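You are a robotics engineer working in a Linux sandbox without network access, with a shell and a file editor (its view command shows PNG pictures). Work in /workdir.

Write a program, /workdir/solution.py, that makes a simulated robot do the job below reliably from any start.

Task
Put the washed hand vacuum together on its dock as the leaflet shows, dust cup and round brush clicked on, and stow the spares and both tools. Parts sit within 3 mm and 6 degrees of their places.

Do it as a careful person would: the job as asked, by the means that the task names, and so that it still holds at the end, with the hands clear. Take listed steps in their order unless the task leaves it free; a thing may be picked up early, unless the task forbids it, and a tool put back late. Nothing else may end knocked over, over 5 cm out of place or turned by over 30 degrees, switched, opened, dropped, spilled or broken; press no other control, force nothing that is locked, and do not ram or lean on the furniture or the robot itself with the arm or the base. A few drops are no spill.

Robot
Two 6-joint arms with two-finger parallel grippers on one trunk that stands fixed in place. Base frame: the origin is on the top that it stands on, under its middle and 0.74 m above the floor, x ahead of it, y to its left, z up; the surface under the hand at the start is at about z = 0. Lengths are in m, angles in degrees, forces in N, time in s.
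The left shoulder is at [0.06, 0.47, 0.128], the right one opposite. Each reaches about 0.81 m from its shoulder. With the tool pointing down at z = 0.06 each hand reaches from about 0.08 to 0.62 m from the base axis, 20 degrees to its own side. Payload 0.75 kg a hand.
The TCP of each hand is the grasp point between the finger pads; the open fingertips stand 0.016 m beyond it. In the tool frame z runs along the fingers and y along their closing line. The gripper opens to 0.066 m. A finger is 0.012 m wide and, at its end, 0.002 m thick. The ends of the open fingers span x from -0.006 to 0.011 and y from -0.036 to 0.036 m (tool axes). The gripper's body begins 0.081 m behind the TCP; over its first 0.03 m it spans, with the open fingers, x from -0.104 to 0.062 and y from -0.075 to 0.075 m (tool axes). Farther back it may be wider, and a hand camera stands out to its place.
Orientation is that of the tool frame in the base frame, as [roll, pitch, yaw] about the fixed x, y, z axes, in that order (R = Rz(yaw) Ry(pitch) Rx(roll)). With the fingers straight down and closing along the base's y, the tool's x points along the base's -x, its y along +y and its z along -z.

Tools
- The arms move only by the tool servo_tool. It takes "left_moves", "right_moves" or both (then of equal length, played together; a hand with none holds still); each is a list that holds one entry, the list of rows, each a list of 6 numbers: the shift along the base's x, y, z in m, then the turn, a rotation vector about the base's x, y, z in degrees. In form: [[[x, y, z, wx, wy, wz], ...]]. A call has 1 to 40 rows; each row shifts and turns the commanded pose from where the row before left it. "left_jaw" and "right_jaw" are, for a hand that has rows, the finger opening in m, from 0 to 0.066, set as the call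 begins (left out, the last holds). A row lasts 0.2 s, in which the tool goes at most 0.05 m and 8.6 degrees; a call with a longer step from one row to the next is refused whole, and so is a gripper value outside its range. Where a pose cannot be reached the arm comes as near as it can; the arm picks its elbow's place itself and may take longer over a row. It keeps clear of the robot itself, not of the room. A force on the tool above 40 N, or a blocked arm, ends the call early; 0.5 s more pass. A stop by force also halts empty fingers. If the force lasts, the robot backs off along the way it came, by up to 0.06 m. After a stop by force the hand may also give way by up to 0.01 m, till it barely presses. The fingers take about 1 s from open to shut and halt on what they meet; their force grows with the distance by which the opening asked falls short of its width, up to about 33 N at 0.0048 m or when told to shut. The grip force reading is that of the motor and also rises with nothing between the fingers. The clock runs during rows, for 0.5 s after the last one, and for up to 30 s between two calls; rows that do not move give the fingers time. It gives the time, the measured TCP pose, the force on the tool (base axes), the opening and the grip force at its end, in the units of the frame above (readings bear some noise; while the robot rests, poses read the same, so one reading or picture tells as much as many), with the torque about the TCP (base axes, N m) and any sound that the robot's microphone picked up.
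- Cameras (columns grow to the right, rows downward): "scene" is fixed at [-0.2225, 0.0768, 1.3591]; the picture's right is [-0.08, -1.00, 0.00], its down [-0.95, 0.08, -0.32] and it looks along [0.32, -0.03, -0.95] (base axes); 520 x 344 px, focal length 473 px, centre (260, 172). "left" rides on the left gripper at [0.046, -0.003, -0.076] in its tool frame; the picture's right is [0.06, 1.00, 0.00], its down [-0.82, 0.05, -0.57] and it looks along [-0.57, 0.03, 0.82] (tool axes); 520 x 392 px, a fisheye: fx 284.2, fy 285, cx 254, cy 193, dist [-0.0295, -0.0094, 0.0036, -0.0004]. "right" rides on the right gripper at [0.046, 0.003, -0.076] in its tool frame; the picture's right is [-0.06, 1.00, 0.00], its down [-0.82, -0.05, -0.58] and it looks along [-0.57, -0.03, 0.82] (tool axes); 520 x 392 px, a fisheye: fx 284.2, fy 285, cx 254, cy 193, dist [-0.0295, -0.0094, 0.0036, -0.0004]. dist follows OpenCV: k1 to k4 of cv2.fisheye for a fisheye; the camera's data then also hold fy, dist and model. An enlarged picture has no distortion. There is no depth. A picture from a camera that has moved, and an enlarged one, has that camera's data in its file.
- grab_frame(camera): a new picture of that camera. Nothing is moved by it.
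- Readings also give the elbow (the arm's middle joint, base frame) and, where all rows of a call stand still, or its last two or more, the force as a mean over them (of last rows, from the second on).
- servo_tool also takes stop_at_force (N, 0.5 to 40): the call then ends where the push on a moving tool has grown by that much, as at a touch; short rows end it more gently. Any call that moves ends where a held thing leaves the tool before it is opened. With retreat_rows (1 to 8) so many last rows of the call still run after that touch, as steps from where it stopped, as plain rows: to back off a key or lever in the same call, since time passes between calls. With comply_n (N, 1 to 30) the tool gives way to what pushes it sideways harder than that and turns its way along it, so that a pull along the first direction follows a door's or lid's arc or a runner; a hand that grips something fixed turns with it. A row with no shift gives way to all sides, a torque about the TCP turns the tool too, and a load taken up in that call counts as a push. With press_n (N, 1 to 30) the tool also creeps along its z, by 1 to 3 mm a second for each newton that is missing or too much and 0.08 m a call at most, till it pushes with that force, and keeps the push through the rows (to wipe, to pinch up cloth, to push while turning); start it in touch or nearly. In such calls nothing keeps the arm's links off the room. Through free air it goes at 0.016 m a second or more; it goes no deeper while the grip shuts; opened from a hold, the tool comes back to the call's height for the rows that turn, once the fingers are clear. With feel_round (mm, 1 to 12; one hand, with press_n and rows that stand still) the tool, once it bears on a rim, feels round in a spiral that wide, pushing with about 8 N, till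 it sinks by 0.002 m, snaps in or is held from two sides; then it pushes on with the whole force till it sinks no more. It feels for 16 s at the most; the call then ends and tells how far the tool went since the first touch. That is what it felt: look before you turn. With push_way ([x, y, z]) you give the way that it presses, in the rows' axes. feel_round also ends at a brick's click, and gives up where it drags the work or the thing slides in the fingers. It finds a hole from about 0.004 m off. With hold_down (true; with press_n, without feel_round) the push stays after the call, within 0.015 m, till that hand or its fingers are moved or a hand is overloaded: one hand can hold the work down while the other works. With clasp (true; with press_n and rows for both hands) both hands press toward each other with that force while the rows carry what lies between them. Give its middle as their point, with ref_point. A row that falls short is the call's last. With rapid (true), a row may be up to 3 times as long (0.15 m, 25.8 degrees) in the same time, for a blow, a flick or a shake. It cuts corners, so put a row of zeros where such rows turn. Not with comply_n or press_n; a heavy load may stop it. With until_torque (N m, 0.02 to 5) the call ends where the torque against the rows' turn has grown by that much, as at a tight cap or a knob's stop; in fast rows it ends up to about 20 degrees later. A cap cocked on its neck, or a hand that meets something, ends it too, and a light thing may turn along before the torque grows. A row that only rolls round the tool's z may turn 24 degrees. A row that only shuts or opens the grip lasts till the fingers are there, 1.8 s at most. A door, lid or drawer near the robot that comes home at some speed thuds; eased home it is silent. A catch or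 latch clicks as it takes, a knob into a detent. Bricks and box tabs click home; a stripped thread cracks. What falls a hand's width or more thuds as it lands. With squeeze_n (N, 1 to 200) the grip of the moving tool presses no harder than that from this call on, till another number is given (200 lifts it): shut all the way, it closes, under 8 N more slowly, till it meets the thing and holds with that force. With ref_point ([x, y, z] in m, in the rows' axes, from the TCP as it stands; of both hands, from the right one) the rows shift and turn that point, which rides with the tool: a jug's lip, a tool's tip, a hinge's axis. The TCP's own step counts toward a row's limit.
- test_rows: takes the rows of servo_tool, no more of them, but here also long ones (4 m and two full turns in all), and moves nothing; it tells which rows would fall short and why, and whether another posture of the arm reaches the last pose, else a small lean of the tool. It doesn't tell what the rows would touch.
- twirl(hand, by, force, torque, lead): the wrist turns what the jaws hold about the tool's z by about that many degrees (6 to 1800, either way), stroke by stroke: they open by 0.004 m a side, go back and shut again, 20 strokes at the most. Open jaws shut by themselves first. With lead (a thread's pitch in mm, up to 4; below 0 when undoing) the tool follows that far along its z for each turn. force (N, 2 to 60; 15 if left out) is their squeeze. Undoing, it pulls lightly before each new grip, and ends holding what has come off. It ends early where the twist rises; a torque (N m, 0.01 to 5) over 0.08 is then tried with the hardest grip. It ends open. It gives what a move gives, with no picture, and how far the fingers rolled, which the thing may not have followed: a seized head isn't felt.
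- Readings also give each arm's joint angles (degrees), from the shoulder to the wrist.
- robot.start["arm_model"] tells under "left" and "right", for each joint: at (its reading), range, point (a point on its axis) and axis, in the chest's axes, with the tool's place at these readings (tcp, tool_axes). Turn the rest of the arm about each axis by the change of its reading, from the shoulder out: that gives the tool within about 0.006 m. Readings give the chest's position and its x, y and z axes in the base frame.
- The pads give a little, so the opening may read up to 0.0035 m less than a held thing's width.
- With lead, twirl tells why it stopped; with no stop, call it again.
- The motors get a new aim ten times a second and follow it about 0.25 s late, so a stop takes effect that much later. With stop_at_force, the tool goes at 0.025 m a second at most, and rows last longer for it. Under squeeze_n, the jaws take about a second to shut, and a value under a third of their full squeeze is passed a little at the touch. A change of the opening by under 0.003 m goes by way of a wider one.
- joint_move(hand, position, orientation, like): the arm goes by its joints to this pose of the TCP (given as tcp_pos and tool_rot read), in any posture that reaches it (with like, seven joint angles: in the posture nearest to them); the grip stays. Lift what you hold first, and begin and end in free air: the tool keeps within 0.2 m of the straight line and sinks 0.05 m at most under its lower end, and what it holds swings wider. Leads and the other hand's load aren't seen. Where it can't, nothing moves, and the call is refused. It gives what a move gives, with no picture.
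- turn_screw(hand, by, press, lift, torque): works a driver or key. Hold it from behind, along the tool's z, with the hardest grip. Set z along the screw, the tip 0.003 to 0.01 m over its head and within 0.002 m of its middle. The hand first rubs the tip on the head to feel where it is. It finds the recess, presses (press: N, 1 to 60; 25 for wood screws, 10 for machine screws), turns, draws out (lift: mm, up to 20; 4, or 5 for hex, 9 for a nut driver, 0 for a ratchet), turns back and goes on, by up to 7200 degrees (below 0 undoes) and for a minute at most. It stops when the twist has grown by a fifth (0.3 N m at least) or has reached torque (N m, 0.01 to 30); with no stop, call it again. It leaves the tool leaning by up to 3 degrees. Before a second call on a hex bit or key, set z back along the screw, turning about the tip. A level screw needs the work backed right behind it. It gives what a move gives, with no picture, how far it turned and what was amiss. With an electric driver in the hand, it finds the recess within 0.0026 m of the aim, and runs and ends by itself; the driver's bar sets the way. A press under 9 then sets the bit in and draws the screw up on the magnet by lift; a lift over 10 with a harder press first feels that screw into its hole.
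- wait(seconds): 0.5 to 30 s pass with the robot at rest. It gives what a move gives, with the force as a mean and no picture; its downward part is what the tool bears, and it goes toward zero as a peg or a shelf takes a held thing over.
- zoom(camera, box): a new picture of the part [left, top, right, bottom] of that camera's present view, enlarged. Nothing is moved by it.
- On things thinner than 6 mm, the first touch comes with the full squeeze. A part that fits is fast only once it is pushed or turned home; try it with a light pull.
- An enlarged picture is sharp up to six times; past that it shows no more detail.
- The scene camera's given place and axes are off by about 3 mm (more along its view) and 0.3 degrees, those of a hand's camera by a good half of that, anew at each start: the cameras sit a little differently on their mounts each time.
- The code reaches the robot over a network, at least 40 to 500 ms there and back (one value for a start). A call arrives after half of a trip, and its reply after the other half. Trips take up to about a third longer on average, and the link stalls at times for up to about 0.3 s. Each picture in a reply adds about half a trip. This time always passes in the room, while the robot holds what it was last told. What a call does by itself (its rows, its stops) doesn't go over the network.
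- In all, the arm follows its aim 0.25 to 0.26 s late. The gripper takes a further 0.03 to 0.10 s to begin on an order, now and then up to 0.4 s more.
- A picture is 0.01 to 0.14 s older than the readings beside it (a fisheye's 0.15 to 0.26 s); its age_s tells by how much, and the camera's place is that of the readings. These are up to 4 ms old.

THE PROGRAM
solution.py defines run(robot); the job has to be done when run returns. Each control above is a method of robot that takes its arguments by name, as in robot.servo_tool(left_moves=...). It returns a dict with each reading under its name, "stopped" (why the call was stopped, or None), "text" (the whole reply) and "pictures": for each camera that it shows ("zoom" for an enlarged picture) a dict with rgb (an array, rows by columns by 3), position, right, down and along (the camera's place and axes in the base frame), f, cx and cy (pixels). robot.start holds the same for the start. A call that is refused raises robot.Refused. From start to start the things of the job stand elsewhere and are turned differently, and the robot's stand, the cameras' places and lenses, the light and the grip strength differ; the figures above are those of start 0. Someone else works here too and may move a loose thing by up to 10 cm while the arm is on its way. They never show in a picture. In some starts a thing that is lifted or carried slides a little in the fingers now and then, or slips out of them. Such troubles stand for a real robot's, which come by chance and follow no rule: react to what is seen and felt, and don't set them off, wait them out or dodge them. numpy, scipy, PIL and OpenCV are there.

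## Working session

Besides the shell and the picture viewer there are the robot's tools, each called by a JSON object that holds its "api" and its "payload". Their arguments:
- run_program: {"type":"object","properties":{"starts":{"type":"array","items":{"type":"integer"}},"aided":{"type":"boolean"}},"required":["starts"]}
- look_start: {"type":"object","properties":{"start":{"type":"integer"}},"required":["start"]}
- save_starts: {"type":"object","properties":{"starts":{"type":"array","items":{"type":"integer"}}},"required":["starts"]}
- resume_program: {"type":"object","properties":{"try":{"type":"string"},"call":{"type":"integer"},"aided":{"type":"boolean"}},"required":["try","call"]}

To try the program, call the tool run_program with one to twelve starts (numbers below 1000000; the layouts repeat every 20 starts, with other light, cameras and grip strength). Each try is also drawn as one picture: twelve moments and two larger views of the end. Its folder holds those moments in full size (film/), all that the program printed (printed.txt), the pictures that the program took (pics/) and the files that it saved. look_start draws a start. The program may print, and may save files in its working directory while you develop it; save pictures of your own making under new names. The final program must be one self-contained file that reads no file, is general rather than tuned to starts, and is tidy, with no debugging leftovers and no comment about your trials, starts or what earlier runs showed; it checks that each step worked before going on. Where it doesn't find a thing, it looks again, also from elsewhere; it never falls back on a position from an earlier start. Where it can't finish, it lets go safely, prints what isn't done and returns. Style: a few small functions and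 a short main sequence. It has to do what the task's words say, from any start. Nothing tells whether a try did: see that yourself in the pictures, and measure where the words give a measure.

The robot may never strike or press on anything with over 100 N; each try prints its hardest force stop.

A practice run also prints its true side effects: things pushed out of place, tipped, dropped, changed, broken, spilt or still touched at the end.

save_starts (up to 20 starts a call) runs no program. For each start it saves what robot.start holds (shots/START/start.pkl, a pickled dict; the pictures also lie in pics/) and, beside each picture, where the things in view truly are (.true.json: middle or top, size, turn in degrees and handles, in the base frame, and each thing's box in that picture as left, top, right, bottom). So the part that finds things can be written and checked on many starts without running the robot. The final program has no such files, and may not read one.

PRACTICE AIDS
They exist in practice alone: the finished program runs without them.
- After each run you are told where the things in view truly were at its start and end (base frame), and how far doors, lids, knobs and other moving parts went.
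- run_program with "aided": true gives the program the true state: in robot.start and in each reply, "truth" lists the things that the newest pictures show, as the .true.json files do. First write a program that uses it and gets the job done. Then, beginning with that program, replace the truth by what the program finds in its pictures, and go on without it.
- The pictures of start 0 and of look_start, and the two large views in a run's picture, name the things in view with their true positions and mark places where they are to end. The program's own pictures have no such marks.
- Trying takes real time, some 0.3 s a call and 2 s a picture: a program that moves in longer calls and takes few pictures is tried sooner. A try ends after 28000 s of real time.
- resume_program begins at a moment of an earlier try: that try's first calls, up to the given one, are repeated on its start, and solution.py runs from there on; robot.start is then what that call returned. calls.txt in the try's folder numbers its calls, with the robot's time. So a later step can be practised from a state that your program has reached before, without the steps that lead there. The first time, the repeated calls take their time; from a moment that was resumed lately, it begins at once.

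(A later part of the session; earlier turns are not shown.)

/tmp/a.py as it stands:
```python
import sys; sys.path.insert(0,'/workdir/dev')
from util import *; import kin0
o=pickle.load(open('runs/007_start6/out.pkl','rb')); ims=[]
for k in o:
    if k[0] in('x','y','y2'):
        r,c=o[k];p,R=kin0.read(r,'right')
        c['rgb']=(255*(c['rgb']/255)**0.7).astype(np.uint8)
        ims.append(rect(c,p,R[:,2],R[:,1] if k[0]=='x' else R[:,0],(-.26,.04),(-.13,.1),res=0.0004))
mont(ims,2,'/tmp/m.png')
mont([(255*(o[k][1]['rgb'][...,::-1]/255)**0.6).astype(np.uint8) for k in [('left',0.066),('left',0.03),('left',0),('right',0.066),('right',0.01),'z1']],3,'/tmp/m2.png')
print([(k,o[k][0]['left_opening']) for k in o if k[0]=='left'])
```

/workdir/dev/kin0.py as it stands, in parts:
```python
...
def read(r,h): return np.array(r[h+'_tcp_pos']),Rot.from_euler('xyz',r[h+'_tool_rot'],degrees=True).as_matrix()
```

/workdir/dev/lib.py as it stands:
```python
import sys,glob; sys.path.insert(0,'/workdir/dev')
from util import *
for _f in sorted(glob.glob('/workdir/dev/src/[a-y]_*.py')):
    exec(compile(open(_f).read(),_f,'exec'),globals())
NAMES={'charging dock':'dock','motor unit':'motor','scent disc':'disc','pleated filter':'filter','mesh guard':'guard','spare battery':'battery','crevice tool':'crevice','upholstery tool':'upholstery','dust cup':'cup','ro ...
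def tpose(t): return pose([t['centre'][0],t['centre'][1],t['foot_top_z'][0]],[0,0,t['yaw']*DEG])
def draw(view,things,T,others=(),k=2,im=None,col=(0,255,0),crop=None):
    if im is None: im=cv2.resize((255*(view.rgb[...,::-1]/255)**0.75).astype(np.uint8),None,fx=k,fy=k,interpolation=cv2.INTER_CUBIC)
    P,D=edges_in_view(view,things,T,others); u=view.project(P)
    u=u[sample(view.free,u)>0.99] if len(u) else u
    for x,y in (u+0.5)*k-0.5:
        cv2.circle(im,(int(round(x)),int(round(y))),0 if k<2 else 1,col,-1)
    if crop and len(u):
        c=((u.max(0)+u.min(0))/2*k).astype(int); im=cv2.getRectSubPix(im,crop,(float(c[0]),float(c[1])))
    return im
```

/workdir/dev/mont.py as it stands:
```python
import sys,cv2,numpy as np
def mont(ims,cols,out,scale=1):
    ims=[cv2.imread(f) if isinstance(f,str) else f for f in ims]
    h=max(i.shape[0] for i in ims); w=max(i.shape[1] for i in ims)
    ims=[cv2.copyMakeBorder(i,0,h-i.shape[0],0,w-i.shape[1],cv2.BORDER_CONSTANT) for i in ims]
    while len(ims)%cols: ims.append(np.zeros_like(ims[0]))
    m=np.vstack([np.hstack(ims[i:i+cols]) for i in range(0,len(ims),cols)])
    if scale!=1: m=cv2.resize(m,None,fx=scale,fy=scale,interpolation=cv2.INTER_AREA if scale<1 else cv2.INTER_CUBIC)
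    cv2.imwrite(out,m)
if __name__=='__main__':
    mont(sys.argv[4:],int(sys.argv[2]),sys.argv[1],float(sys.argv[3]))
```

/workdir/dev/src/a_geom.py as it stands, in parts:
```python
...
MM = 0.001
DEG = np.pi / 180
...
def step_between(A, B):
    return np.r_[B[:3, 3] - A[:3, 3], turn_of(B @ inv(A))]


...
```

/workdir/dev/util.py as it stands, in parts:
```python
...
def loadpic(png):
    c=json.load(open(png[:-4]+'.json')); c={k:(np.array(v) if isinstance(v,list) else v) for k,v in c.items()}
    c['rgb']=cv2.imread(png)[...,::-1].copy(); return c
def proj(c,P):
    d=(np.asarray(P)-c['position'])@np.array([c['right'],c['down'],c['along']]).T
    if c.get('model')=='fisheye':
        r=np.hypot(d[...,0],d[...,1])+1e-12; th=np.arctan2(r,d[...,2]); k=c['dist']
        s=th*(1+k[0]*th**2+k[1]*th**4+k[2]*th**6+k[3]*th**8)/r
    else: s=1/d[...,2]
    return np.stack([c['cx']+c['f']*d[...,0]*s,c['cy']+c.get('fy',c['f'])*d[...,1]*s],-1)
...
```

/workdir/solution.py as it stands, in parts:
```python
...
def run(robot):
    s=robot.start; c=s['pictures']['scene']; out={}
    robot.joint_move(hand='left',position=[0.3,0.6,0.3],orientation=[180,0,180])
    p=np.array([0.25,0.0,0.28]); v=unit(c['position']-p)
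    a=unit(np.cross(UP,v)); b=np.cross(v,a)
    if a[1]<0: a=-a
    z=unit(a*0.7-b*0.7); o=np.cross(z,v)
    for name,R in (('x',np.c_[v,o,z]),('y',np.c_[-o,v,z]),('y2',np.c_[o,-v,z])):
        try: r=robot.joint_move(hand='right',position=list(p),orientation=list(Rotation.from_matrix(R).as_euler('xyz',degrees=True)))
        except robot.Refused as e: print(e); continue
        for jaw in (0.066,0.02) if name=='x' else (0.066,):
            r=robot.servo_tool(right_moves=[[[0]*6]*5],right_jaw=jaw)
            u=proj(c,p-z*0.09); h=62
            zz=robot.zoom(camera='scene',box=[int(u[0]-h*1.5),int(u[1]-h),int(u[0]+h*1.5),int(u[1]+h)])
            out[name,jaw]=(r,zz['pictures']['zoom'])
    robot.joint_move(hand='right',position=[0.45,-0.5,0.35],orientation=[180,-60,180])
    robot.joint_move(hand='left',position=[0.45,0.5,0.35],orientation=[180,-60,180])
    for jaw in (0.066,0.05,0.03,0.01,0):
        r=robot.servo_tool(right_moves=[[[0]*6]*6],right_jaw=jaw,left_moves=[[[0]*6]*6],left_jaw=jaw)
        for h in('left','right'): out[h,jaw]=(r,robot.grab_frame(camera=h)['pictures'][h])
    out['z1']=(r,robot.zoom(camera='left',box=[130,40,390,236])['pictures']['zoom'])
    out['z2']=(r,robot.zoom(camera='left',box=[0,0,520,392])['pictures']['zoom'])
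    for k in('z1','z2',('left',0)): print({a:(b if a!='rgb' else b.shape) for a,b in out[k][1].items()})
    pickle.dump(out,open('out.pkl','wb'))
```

View /tmp/m.png

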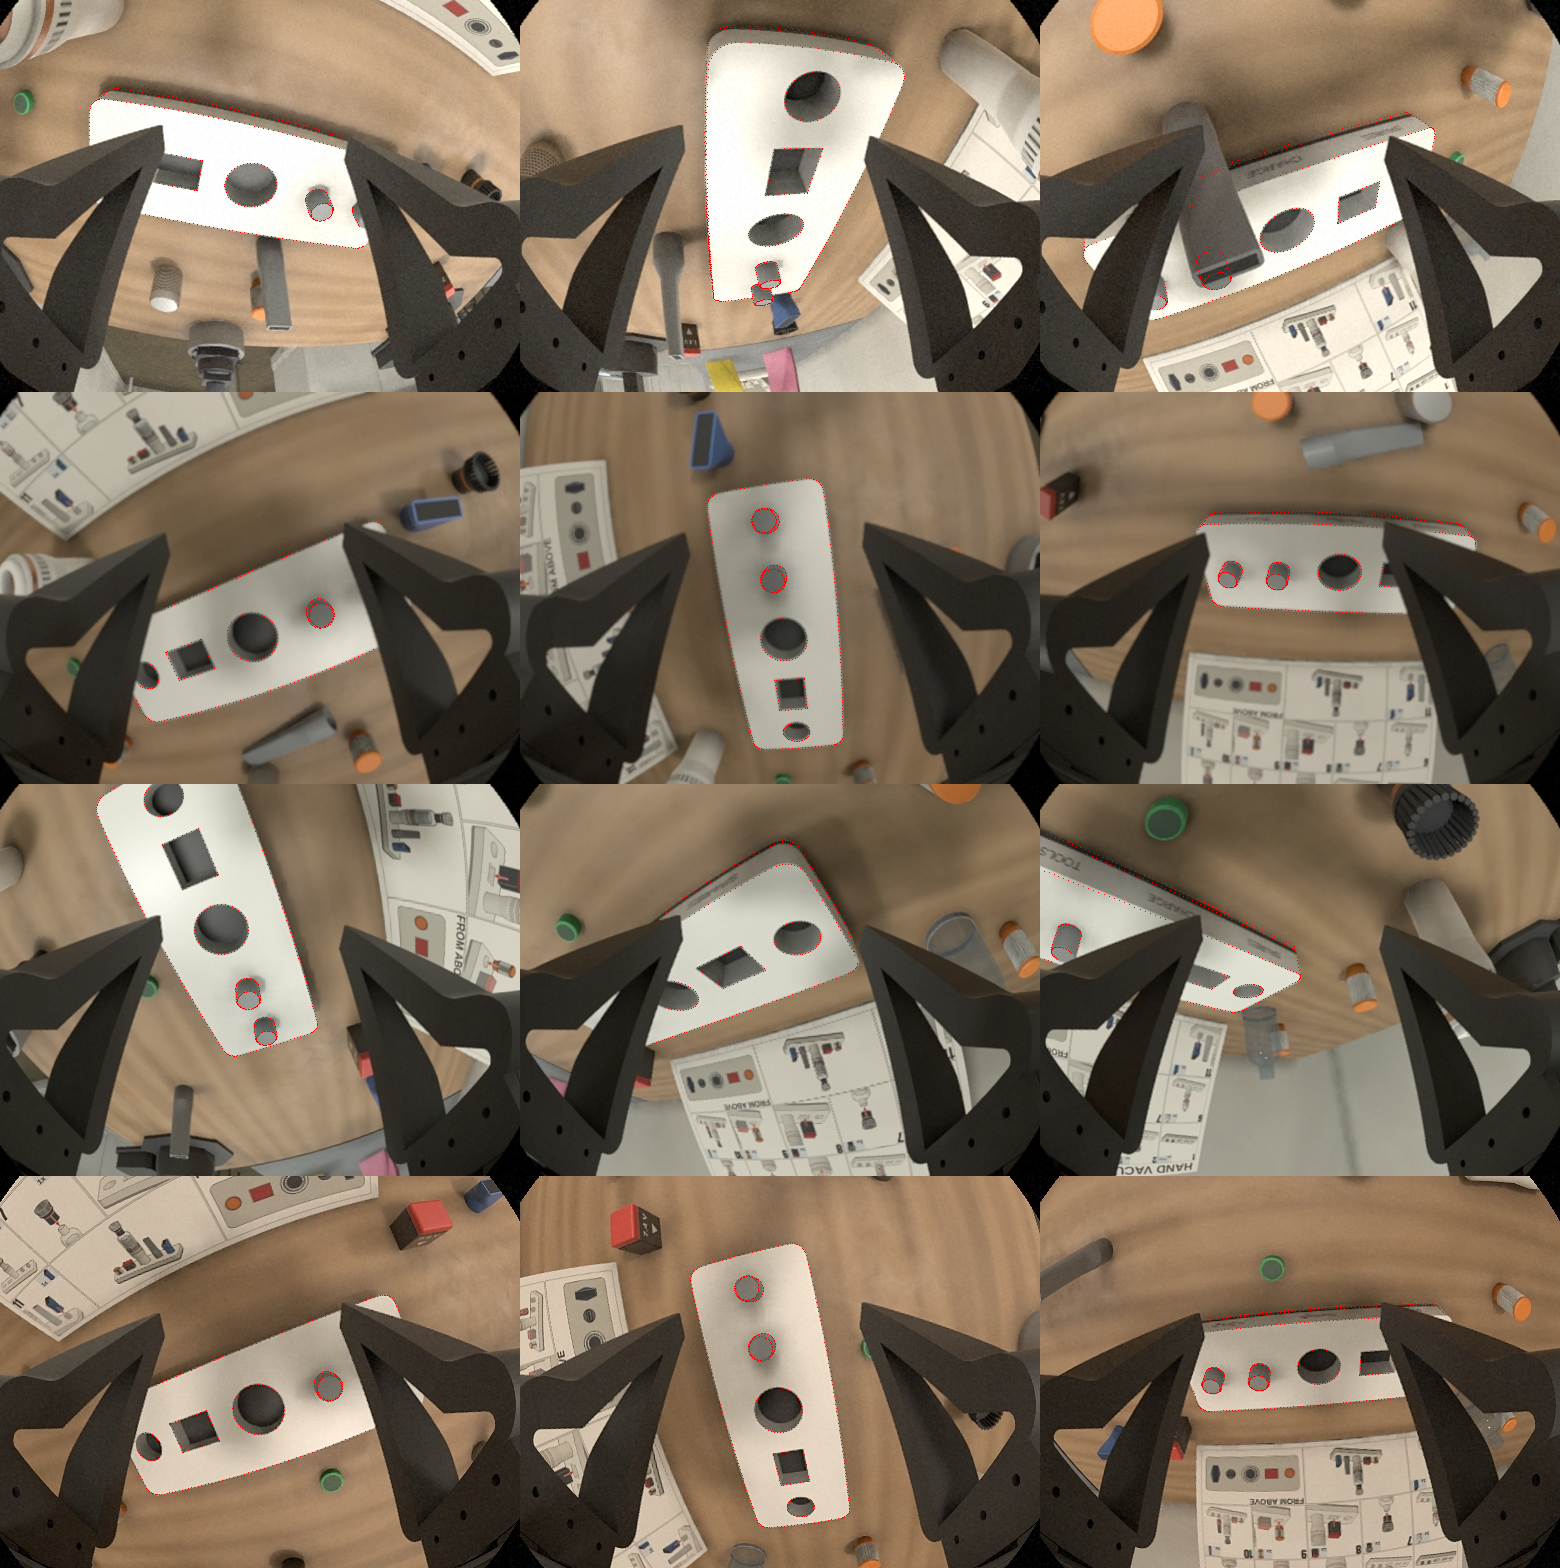

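View /tmp/m2.png

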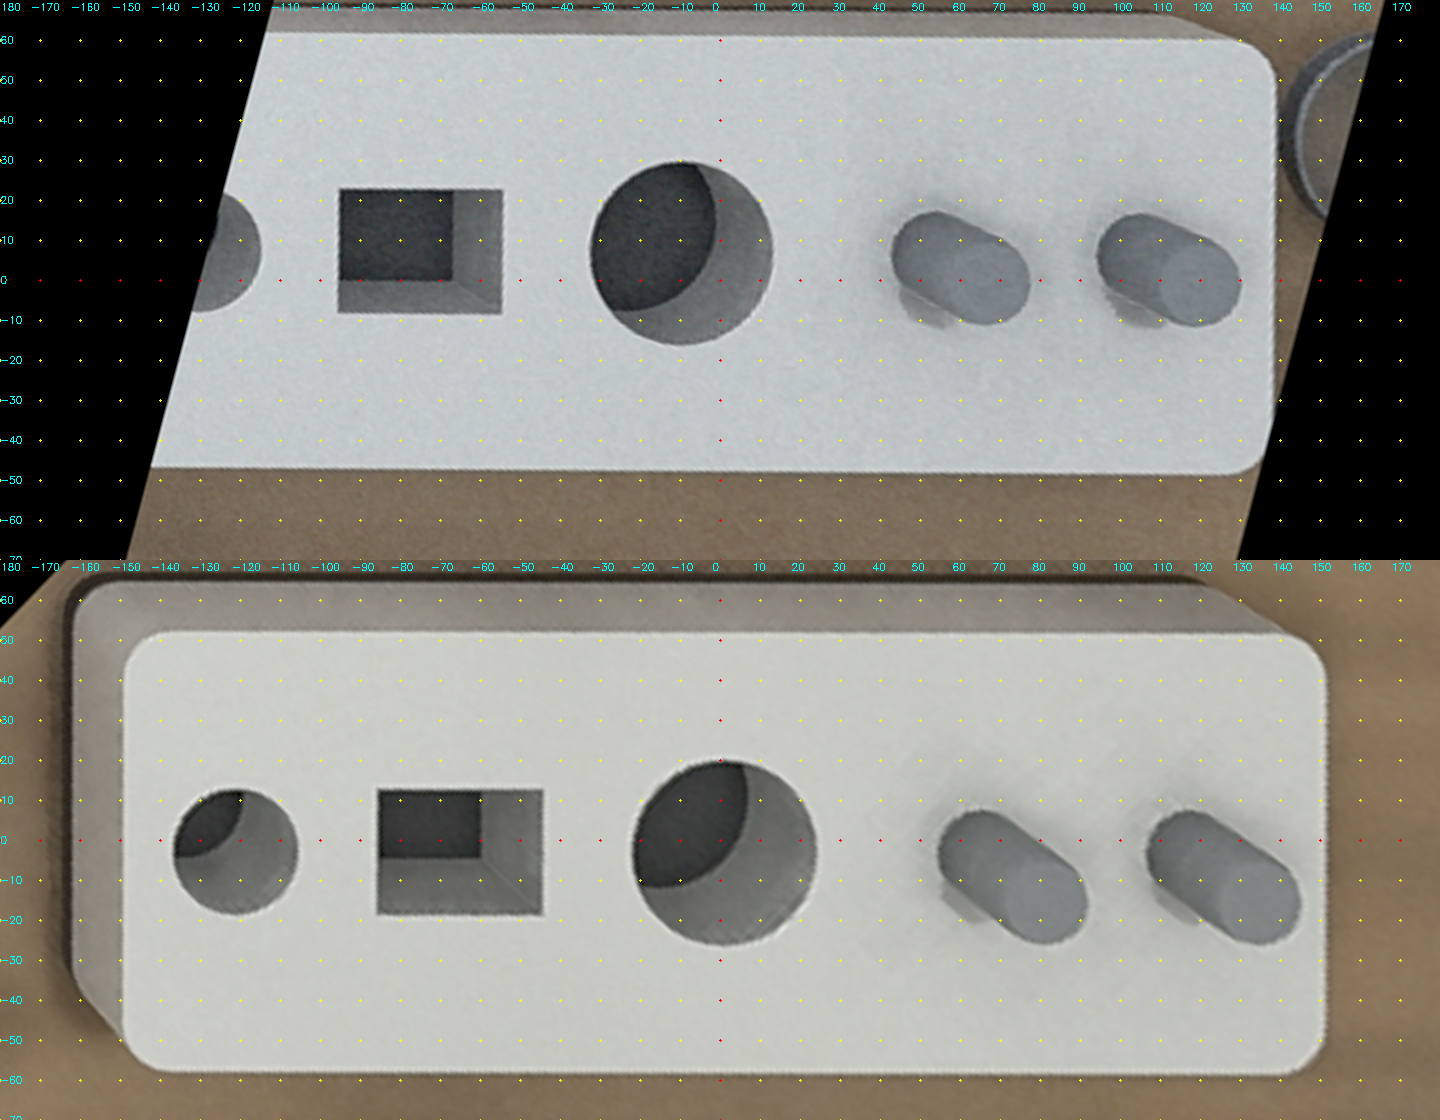

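```bash
cd /workdir; python3 - <<'E'
s=open('solution.py').read()
a=s.index("    robot.joint_move(hand='right',position=[0.45"); b=s.index("    pickle.dump")
blk=s[a:b].replace("[0.45,-0.5,0.35],orientation=[180,-60,180]","[0.35,-0.3,0.3],orientation=[180,0,180]").replace("[0.45,0.5,0.35],orientation=[180,-60,180]","[0.38,0.2,0.3],orientation=[180,0,180]")
s=s[:a]+s[b:]
s=s.replace("    robot.joint_move(hand='left',position=[0.3,0.6",blk+"    robot.joint_move(hand='left',position=[0.3,0.6")
open('solution.py','w').write(s)
E
sed -i 's/007_start6/008_start6/' /tmp/a.py; rm /tmp/m*.png
```

```text
(no output)
```

{"api": "run_program", "payload": {"starts": [6], "aided": true}}

```text
start 6: the program ran to its end; ended at 40 s after 31 calls; force stops 0; side effects: none; picture: runs/008_start6/film.png
truly, at the start (base frame, m): charging dock middle [0.385, 0.049, 0.026], turned -83.0 degrees; motor unit middle [0.411, 0.429, 0.067], turned -81.0 degrees; scent disc middle [0.217, 0.261, 0.006], turned -89.0 degrees; pleated filter middle [0.43, 0.316, 0.028], turned 50.0 degrees; mesh guard middle [0.253, 0.17, 0.026], turned -54.0 degrees; spare battery middle [0.199, 0.049, 0.031], turned 74.0 degrees; pleated filter middle [0.301, 0.314, 0.028], turned 4.0 degrees; crevice tool middle [0.221, -0.139, 0.058], turned 173.0 degrees; upholstery tool middle [0.307, -0.233, 0.03], turned -29.0 degrees; dust cup middle [0.16, 0.162, 0.053], turned 26.0 degrees; round dusting brush middle [0.244, -0.046, 0.028], turned 80.0 degrees; leaflet middle [0.576, 0.015, 0.133], turned -90.0 degrees
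truly, at the end (base frame, m): charging dock middle [0.385, 0.049, 0.026], turned -83.0 degrees; motor unit middle [0.411, 0.429, 0.067], turned -81.0 degrees; scent disc middle [0.217, 0.261, 0.006], turned -89.0 degrees; pleated filter middle [0.43, 0.316, 0.028], turned 50.0 degrees; mesh guard middle [0.253, 0.17, 0.026], turned -54.0 degrees; spare battery middle [0.199, 0.049, 0.031], turned 74.0 degrees; pleated filter middle [0.301, 0.314, 0.028], turned 4.0 degrees; crevice tool middle [0.221, -0.139, 0.058], turned 173.0 degrees; upholstery tool middle [0.307, -0.233, 0.03], turned -29.0 degrees; dust cup middle [0.16, 0.162, 0.053], turned 26.0 degrees; round dusting brush middle [0.244, -0.046, 0.028], turned 80.0 degrees; leaflet middle [0.576, 0.015, 0.133], turned -90.0 degrees
{'position': array([0.3356, 0.1963, 0.3705]), 'right': array([-0.0592,  0.9982,  0.0106]), 'down': array([0.8241, 0.0429, 0.5649]), 'along': array([ 0.5634,  0.0421, -0.8251]), 'f': 459.0, 'cx': 245.2, 'cy': 375.6, 'age_s': 0.191, 'rgb': (520, 520, 3)}
{'position': array([0.3356, 0.1962, 0.3704]), 'right': array([-0.0592,  0.9982,  0.0106]), 'down': array([0.8241, 0.0429, 0.5649]), 'along': array([ 0.5634,  0.0421, -0.8251]), 'f': 121.2, 'cx': 259.8, 'cy': 259.8, 'age_s': 0.181, 'rgb': (520, 520, 3)}
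{'position': array([0.3356, 0.1963, 0.3705]), 'right': array([-0.0593,  0.9982,  0.0105]), 'down': array([0.824, 0.043, 0.565]), 'along': array([ 0.5635,  0.0421, -0.825 ]), 'f': 284.2, 'cx': 254.0, 'cy': 193.0, 'fy': 285.0, 'dist': array([-0.0295, -0.0094,  0.0036, -0.0004]), 'model': 'fisheye', 'age_s': 0.203, 'rgb': (392, 520, 3)}
```

```bash
cd /workdir; python3 /tmp/a.py
```

```text
[(('left', 0.066), 0.0659), (('left', 0.05), 0.0499), (('left', 0.03), 0.0301), (('left', 0.01), 0.0099), (('left', 0), 0.0)]
```

View /tmp/m.png

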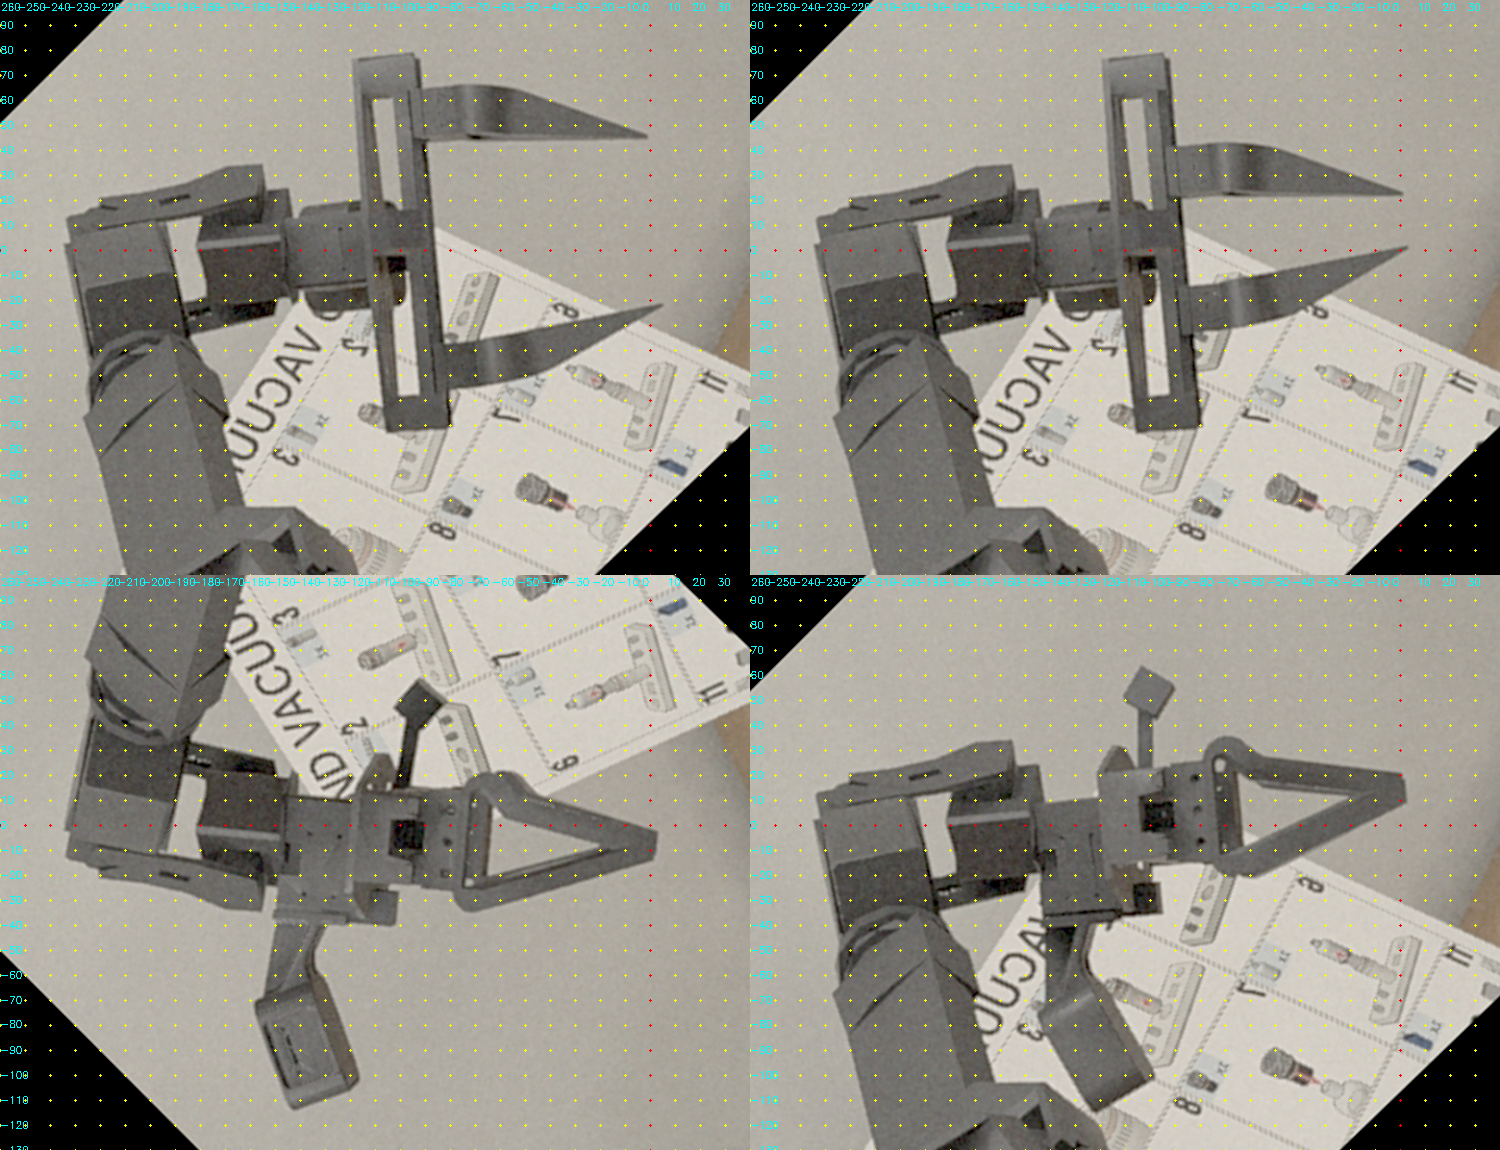

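View /tmp/m2.png

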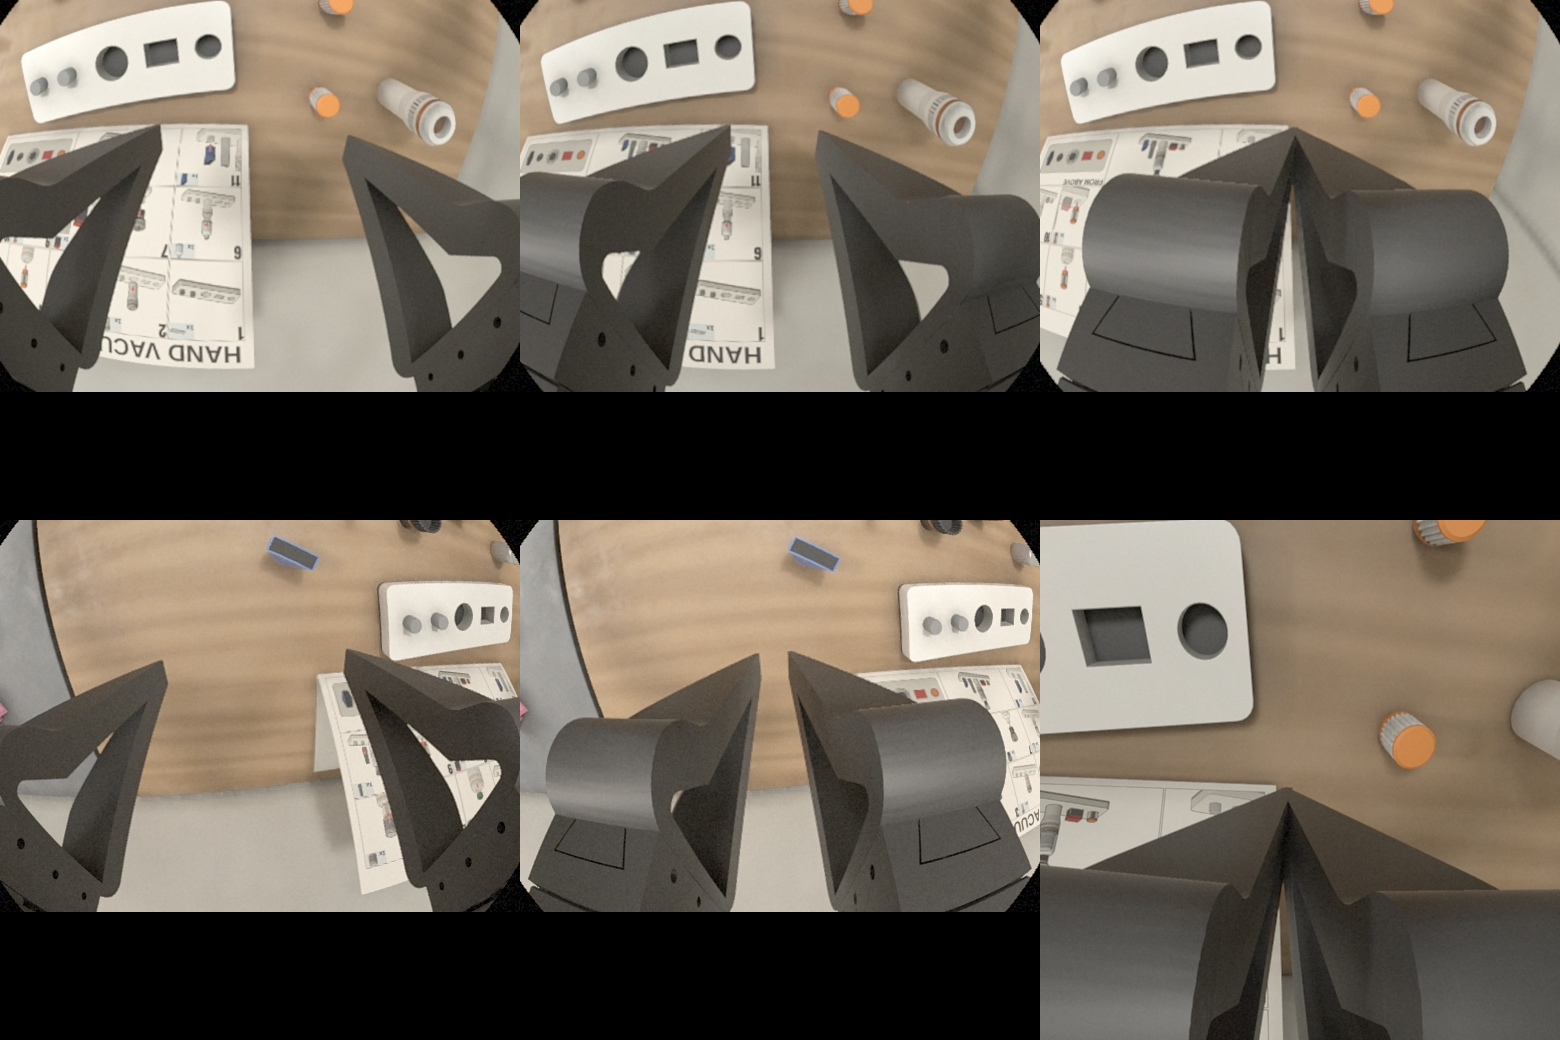

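```bash
cd /workdir; python3 -c "import matplotlib" ; cat > /tmp/a.py <<'E'
import sys; sys.path.insert(0,'/workdir/dev')
from util import *; from kin0 import *
im=np.full((720,1000,3),255,np.uint8)
for st,col in ((7,(255,0,0)),(19,(0,150,0))):
  s,log=pickle.load(open(f'runs/006_start{st}/out.pkl','rb'))
  Q=np.degrees([ik('left',*read(l['r'],'left')) for l in log[1:86]]);C=np.degrees([ik('left',l['p'],l['R']) for l in log[1:86]])
  for k,j in enumerate((0,1,2,4)):
    sc=[150,55,80,120][k]
    for y,c in ((C[:,j]-Q[:,j],col),(np.gradient(C[:,j]),(0,0,255))):
        y=y-(y.max()+y.min())/2
        pts=np.c_[np.arange(85)*11+30,90+180*k-y*sc].astype(np.int32); cv2.polylines(im,[pts],False,c)
    cv2.line(im,(0,90+180*k),(1000,90+180*k),(180,)*3); cv2.line(im,(10,90+180*k),(10,90+180*k-sc//2),(0,0,0),3)
cv2.imwrite('/tmp/m.png',im)
# carve mast
xs=np.arange(-.35,.12,.01);ys=np.arange(-.15,.15,.01);zs=np.arange(0.01,1.1,.04)
P=np.stack(np.meshgrid(xs,ys,zs,indexing='ij'),-1);n=np.zeros(P.shape[:3]);bad=n.copy()
for s in range(20):
    c=loadpic(f'shots/{s}/pics/000_scene.png');u=np.round(proj(c,P)-.5).astype(int);ok=(u[...,0]>=0)&(u[...,0]<520)&(u[...,1]>=0)&(u[...,1]<344)&((P-c['position'])@c['along']>0)
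    I=cv2.GaussianBlur(c['rgb'],(3,3),0).astype(float);m=I[...,2]>0.85*I[...,0]
    v=m[u[...,1].clip(0,343),u[...,0].clip(0,519)];n+=ok;bad+=ok&~v
g=(n>=4)&(bad<=0.1*n)
for k,z in enumerate(zs):
    i,j=np.nonzero(g[:,:,k])
    if len(i): print(f'{z:.2f} x {xs[i].min():.2f} {xs[i].max():.2f} y {ys[j].min():.2f} {ys[j].max():.2f}')
ims=[]
for s in (1,6,9,11,13,16):
    c=loadpic(f'shots/{s}/pics/000_scene.png');t=json.load(open(f'shots/{s}/pics/000_scene.true.json'))['things'][-1];R=Rz(np.radians(t['yaw']))
    P=np.array([[-.21,-.0965,0.003],[.21,-.0965,0.003],[.21,.0935,.265],[-.21,.0935,.265]])@R.T+[*t['centre'][:2],0]
    I=c['rgb'][...,::-1].copy();cv2.polylines(I,[proj(c,P).astype(np.int32)],True,(0,0,255));ims.append(I)
mont(ims,3,'/tmp/m2.png')
E
python3 /tmp/a.py
```

```text
0.01 x -0.04 0.04 y -0.04 0.04
0.05 x -0.04 0.04 y -0.04 0.04
0.09 x -0.03 0.02 y -0.03 0.03
0.13 x -0.03 0.00 y -0.02 0.02
0.17 x -0.03 -0.01 y -0.02 0.01
0.21 x -0.05 -0.03 y -0.01 0.01
0.25 x -0.06 -0.04 y -0.01 0.01
0.29 x -0.07 -0.06 y -0.01 0.01
0.33 x -0.09 -0.07 y -0.01 0.01
0.37 x -0.11 -0.08 y -0.01 0.01
0.41 x -0.12 -0.10 y -0.01 0.01
0.45 x -0.13 -0.11 y -0.01 0.01
0.49 x -0.15 -0.12 y -0.02 0.01
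0.53 x -0.16 -0.11 y -0.04 0.04
0.57 x -0.17 -0.11 y -0.04 0.04
0.61 x -0.17 -0.10 y -0.04 0.05
0.65 x -0.17 -0.09 y -0.04 0.05
0.69 x -0.17 -0.09 y -0.04 0.05
0.73 x -0.17 -0.10 y -0.03 0.04
0.77 x -0.16 -0.11 y -0.03 0.04
0.81 x -0.12 0.11 y -0.02 0.08
0.85 x -0.16 -0.13 y -0.02 0.00
0.89 x -0.15 -0.14 y -0.01 0.00
0.93 x -0.06 0.10 y -0.14 0.03
0.97 x -0.08 0.11 y -0.15 0.13
1.01 x -0.10 0.06 y -0.15 0.06
1.05 x -0.10 0.02 y -0.13 0.14
1.09 x -0.09 -0.03 y 0.12 0.13Traceback (most recent call last):
  File "<string>", line 1, in <module>
    import matplotlib
ModuleNotFoundError: No module named 'matplotlib'
```

View /tmp/m.png

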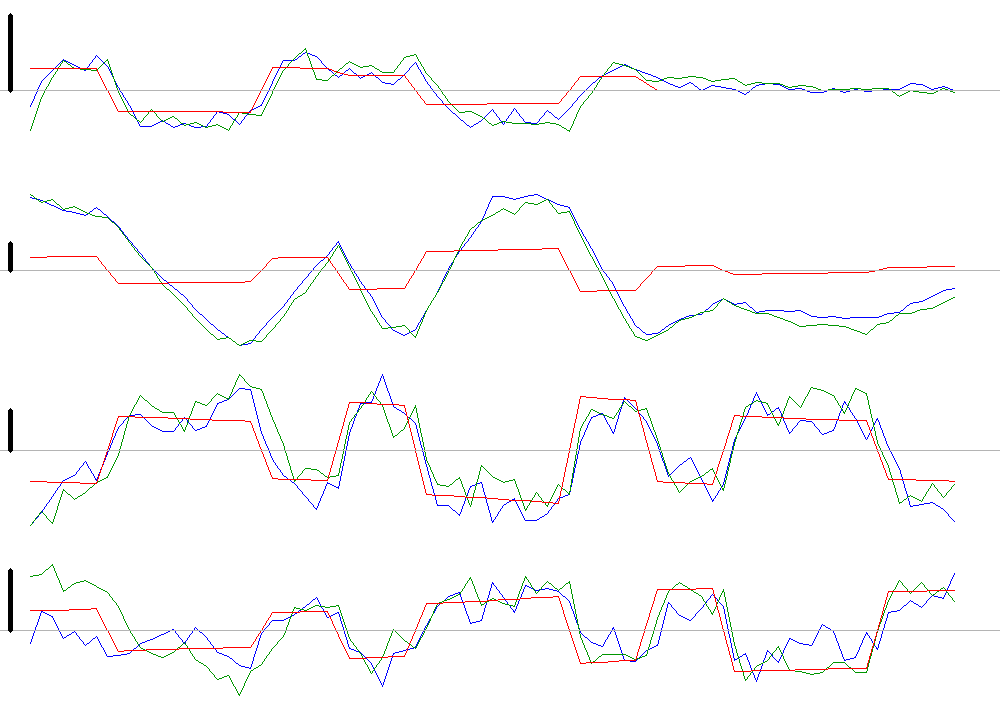

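View /tmp/m2.png

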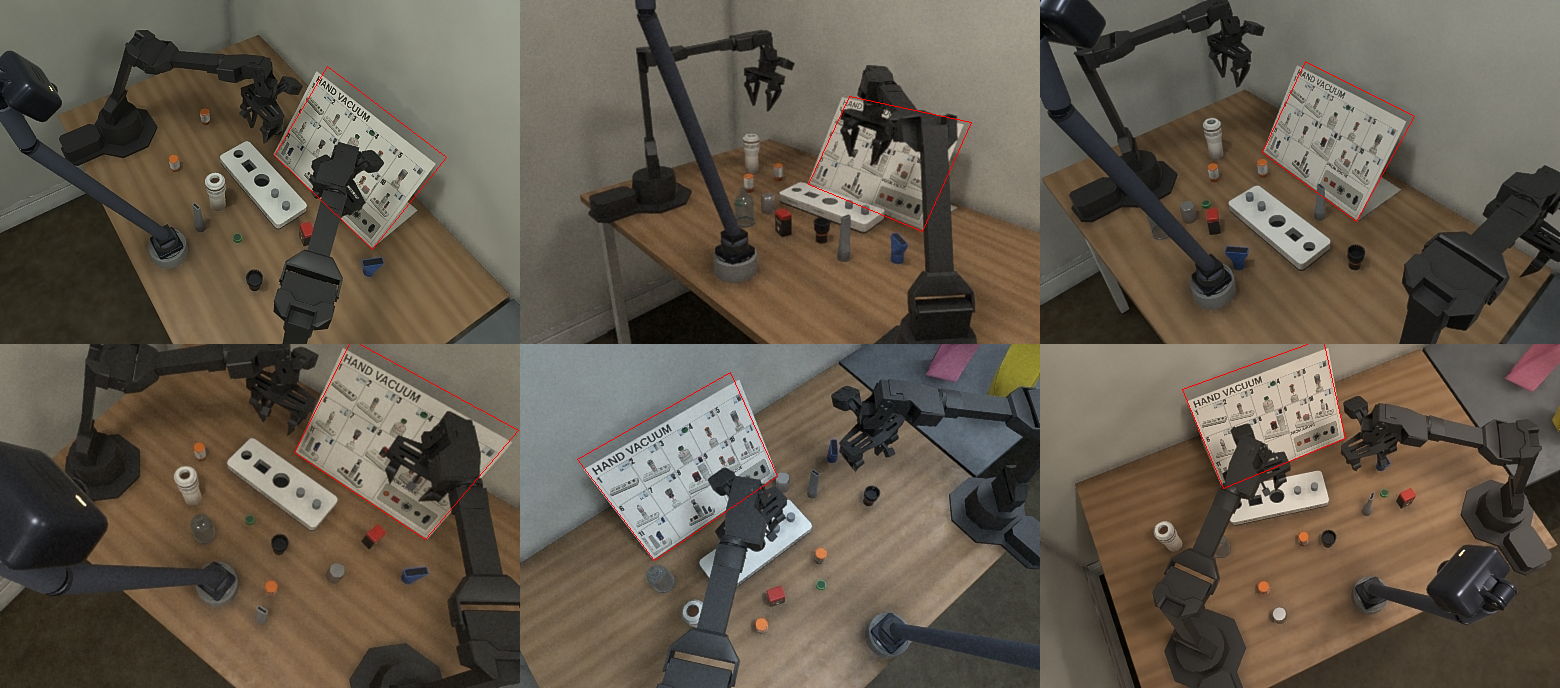

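```bash
cd /workdir; cat > /tmp/a.py <<'E'
import sys; sys.path.insert(0,'/workdir/dev')
from lib import *; import kin0
np.set_printoptions(precision=1)
D=pickle.load(open('/tmp/err.pkl','rb'))
def sk(v): return np.cross(np.eye(3),v)
for st,h in ((7,'left'),(7,'right'),(19,'right')):
    d=[x for x in D if x[0]==st and x[1]==h]
    for use in ('J','Jc','B','JB','JBc','JBcg','Wc','WVc','WKc','Kc','KTc','JKc'):
        A=[];y=[]
        for _,_,q,Tr,Tt,sc in d:
            J=kin0.fk(h,q,True);R=Tr[:3,:3];p=Tr[:3,3]-[0.33,0,0.15]
            B=np.eye(6);B[:3,3:]=-sk(p)
            m=np.r_[0,0,0,1,1,1][:,None]
            F={'J':J*DEG,'B':B*np.r_[[MM]*3,[DEG]*3],'K':np.eye(6)*np.r_[[MM]*3,[DEG]*3],'c':np.vstack([R,0*R])*MM,'T':np.vstack([0*R,R])*DEG,'g':(J*J[2])[:,[1,2,3,4]]*DEG*2,'W':J*DEG*m,'V':J*DEG*(1-m)}
            w=1/np.r_[[1*MM]*3,[.3*DEG]*3]
            A.append(np.hstack([F[k] for k in use])*w[:,None]);y.append(step_between(Tr,Tt)*w)
        A=np.vstack(A);y=np.concatenate(y);x=np.linalg.solve(A.T@A+np.eye(A.shape[1])/9,A.T@y);r=(y-A@x).reshape(-1,6)
        print(st,h,use,np.round(r.std(0)*[1,1,1,.3,.3,.3],2).tolist(),x)
E
python3 /tmp/a.py
```

```text
7 left J [1.79, 1.83, 1.02, 0.52, 0.5, 0.13] [-0.  -0.4  0.3 -1.7 -1.1 -1. ]
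7 left Jc [0.73, 1.23, 1.08, 0.52, 0.48, 0.12] [-0.  -0.7  0.3 -1.7 -1.  -1.  -1.9 -1.2  2.4]
7 left B [1.87, 2.01, 3.64, 0.47, 0.69, 0.57] [-2.3 -3.1  2.4 -1.6  0.5  0.7]
7 left JB [1.65, 1.1, 1.12, 0.38, 0.44, 0.11] [-0.1 -0.8 -0.3 -1.3 -0.8 -0.4 -0.6  1.  -7.6  0.3  0.6  0.6]
7 left JBc [0.59, 0.64, 1.02, 0.36, 0.43, 0.14] [-0.1 -0.9 -0.1 -1.4 -1.1 -0.7 -1.3  2.2 -6.1  0.5  0.7  0.5 -2.1 -0.3  1.9]
7 left JBcg [0.59, 0.54, 0.93, 0.26, 0.43, 0.11] [-0.1  0.  -0.6 -1.4 -1.1 -0.6 -1.7  2.8 -2.9  0.4  0.6  0.6 -2.1  0.4  2.9  0.6 -0.5 -1.4 -2. ]
7 left Wc [2.0, 2.02, 1.69, 0.48, 0.44, 0.15] [ 0.6 -0.2 -0.2 -1.7 -1.1 -0.4 -2.1 -1.9 -1.4]
7 left WVc [0.51, 1.02, 1.05, 0.48, 0.44, 0.15] [ 0.6 -0.2 -0.2 -1.7 -1.1 -0.4 -0.1 -0.  -0.1 -1.4 -0.3  0.  -1.9 -0.7 -0.8]
7 left WKc [1.33, 1.14, 1.85, 0.31, 0.43, 0.13] [ 0.1 -1.1 -1.1 -1.3 -0.8 -1.  -3.6 -3.4 -1.6  1.1  1.2  0.1 -1.3  0.5 -2. ]
7 left Kc [1.33, 1.14, 1.85, 0.47, 0.69, 0.57] [-3.6 -3.4 -1.6 -2.   0.8  1.  -1.3  0.5 -2. ]
7 left KTc [1.33, 1.14, 1.85, 0.34, 0.36, 0.57] [-3.6 -3.4 -1.6 -2.2  0.5  1.1  0.4  0.6  0.3 -1.3  0.5 -2. ]
7 left JKc [0.51, 0.61, 0.97, 0.33, 0.44, 0.21] [-0.1 -0.6 -0.1 -1.  -1.2 -0.3 -2.8  2.1 -3.  -0.   0.8  0.9 -2.4 -0.5  1. ]
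7 right J [3.04, 1.56, 2.24, 0.5, 1.42, 0.33] [ 0.2  1.  -2.2 -1.6  1.9 -2. ]
7 right Jc [2.12, 1.71, 2.25, 0.51, 1.42, 0.28] [ 0.1  1.  -1.7 -1.6  1.5 -2.  -1.8 -0.6 -2.3]
7 right B [3.75, 2.11, 3.37, 0.47, 1.3, 0.39] [ 3.1 -1.7  1.6 -1.6 -0.5  1.4]
7 right JB [2.98, 1.07, 2.22, 0.51, 1.22, 0.2] [  0.2  -1.2  -0.9  -1.7   0.3  -1.4  -0.5  -0.7 -14.5  -2.3   1.5   0.4]
7 right JBc [2.16, 1.42, 2.24, 0.52, 1.19, 0.24] [ 0.2 -1.  -0.8 -1.6 -0.2 -1.5 -2.  -3.5 -9.8 -2.6  1.5  0.2 -2.6 -0.3  3. ]
7 right JBcg [2.17, 1.55, 2.1, 0.55, 1.01, 0.27] [  0.2   0.1  -0.3  -1.6  -0.6  -1.5  -2.8  -4.9 -12.2  -2.8   1.7   0.3  -2.9  -0.3  -0.3   1.    0.9   4.4   2.3]
7 right Wc [2.63, 2.32, 2.68, 0.47, 1.43, 0.2] [ 0.8  0.2  0.2 -1.5  0.6 -1.2 -2.  -1.7 -2.7]
7 right WVc [2.06, 1.48, 2.23, 0.47, 1.43, 0.2] [ 0.8  0.2  0.2 -1.5  0.6 -1.2  0.6  0.6 -1.5 -2.7  1.2 -0.  -2.  -0.3 -0.2]
7 right WKc [2.54, 1.61, 2.75, 0.47, 1.11, 0.31] [ 0.5 -1.9 -1.9 -0.4  0.3 -0.9  3.4 -1.5  4.1 -4.6  1.3  0.5 -2.3 -0.3  1. ]
7 right Kc [2.54, 1.61, 2.75, 0.47, 1.3, 0.39] [ 3.4 -1.5  4.1 -1.8 -0.7  1.8 -2.3 -0.3  1. ]
7 right KTc [2.54, 1.61, 2.75, 0.66, 0.74, 0.35] [ 3.4 -1.5  4.1 -1.3 -0.9  0.2  0.3  1.  -1.6 -2.3 -0.3  1. ]
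7 right JKc [2.21, 1.65, 2.26, 0.47, 1.23, 0.25] [-0.2  0.2 -1.3 -1.4 -0.2 -1.  -4.3 -2.3  0.1 -2.1  1.   1.1 -2.9 -1.1  1.9]
19 right J [2.74, 1.71, 1.73, 0.45, 0.91, 0.27] [ 0.8  0.1 -0.  -0.8 -1.2 -1.3]
19 right Jc [1.83, 1.31, 1.71, 0.45, 0.91, 0.27] [ 0.8 -0.1 -0.  -0.8 -1.1 -1.3 -2.2  1.2  1.1]
19 right B [3.19, 2.55, 2.0, 0.56, 1.01, 0.37] [-2.   5.9  0.1  0.4 -1.2  1.6]
19 right JB [2.55, 1.63, 1.63, 0.44, 0.8, 0.27] [  0.6  -1.4  -0.   -0.6  -1.2  -1.7   0.4   0.9 -13.7  -1.3   0.6  -0.3]
19 right JBc [1.82, 1.35, 1.66, 0.42, 0.77, 0.28] [ 0.6 -1.  -0.2 -0.5 -1.5 -1.2 -1.2 -1.9 -9.7 -1.4  0.5  0.2 -2.5  1.4  1.7]
19 right JBcg [1.79, 1.4, 1.6, 0.4, 0.73, 0.29] [ 0.6  0.6 -1.5 -0.5 -1.7 -1.2 -2.3 -3.7 -9.  -1.7  0.7  0.2 -2.6  1.3  2.1  1.4 -1.6  0.7  0.8]
19 right Wc [2.35, 1.63, 2.07, 0.43, 0.91, 0.28] [ 1.1 -0.  -0.  -0.8 -1.2 -1.  -2.9  1.6 -0.1]
19 right WVc [1.8, 1.29, 1.73, 0.43, 0.91, 0.28] [ 1.1 -0.  -0.  -0.8 -1.2 -1.   0.7  0.2 -0.3 -0.8 -0.7  0.  -2.1  1.2  0.4]
19 right WKc [1.95, 1.32, 1.99, 0.4, 0.7, 0.29] [ 0.5 -1.6 -1.6 -0.3 -1.3 -1.  -1.   5.2 -1.2 -3.   1.3  0.5 -1.6  0.3 -1.2]
19 right Kc [1.95, 1.32, 1.99, 0.56, 1.01, 0.37] [-1.   5.2 -1.2  0.4 -1.3  2.  -1.6  0.3 -1.2]
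19 right KTc [1.95, 1.32, 1.99, 0.62, 0.64, 0.4] [-1.   5.2 -1.2  0.7 -1.4  0.6  0.2  0.7 -1.4 -1.6  0.3 -1.2]
19 right JKc [1.77, 1.33, 1.86, 0.41, 0.8, 0.29] [ 0.4 -0.5 -0.4 -0.5 -1.5 -0.9 -2.6 -0.8 -4.8 -1.2  0.3  0.7 -2.5  0.8  1. ]
```

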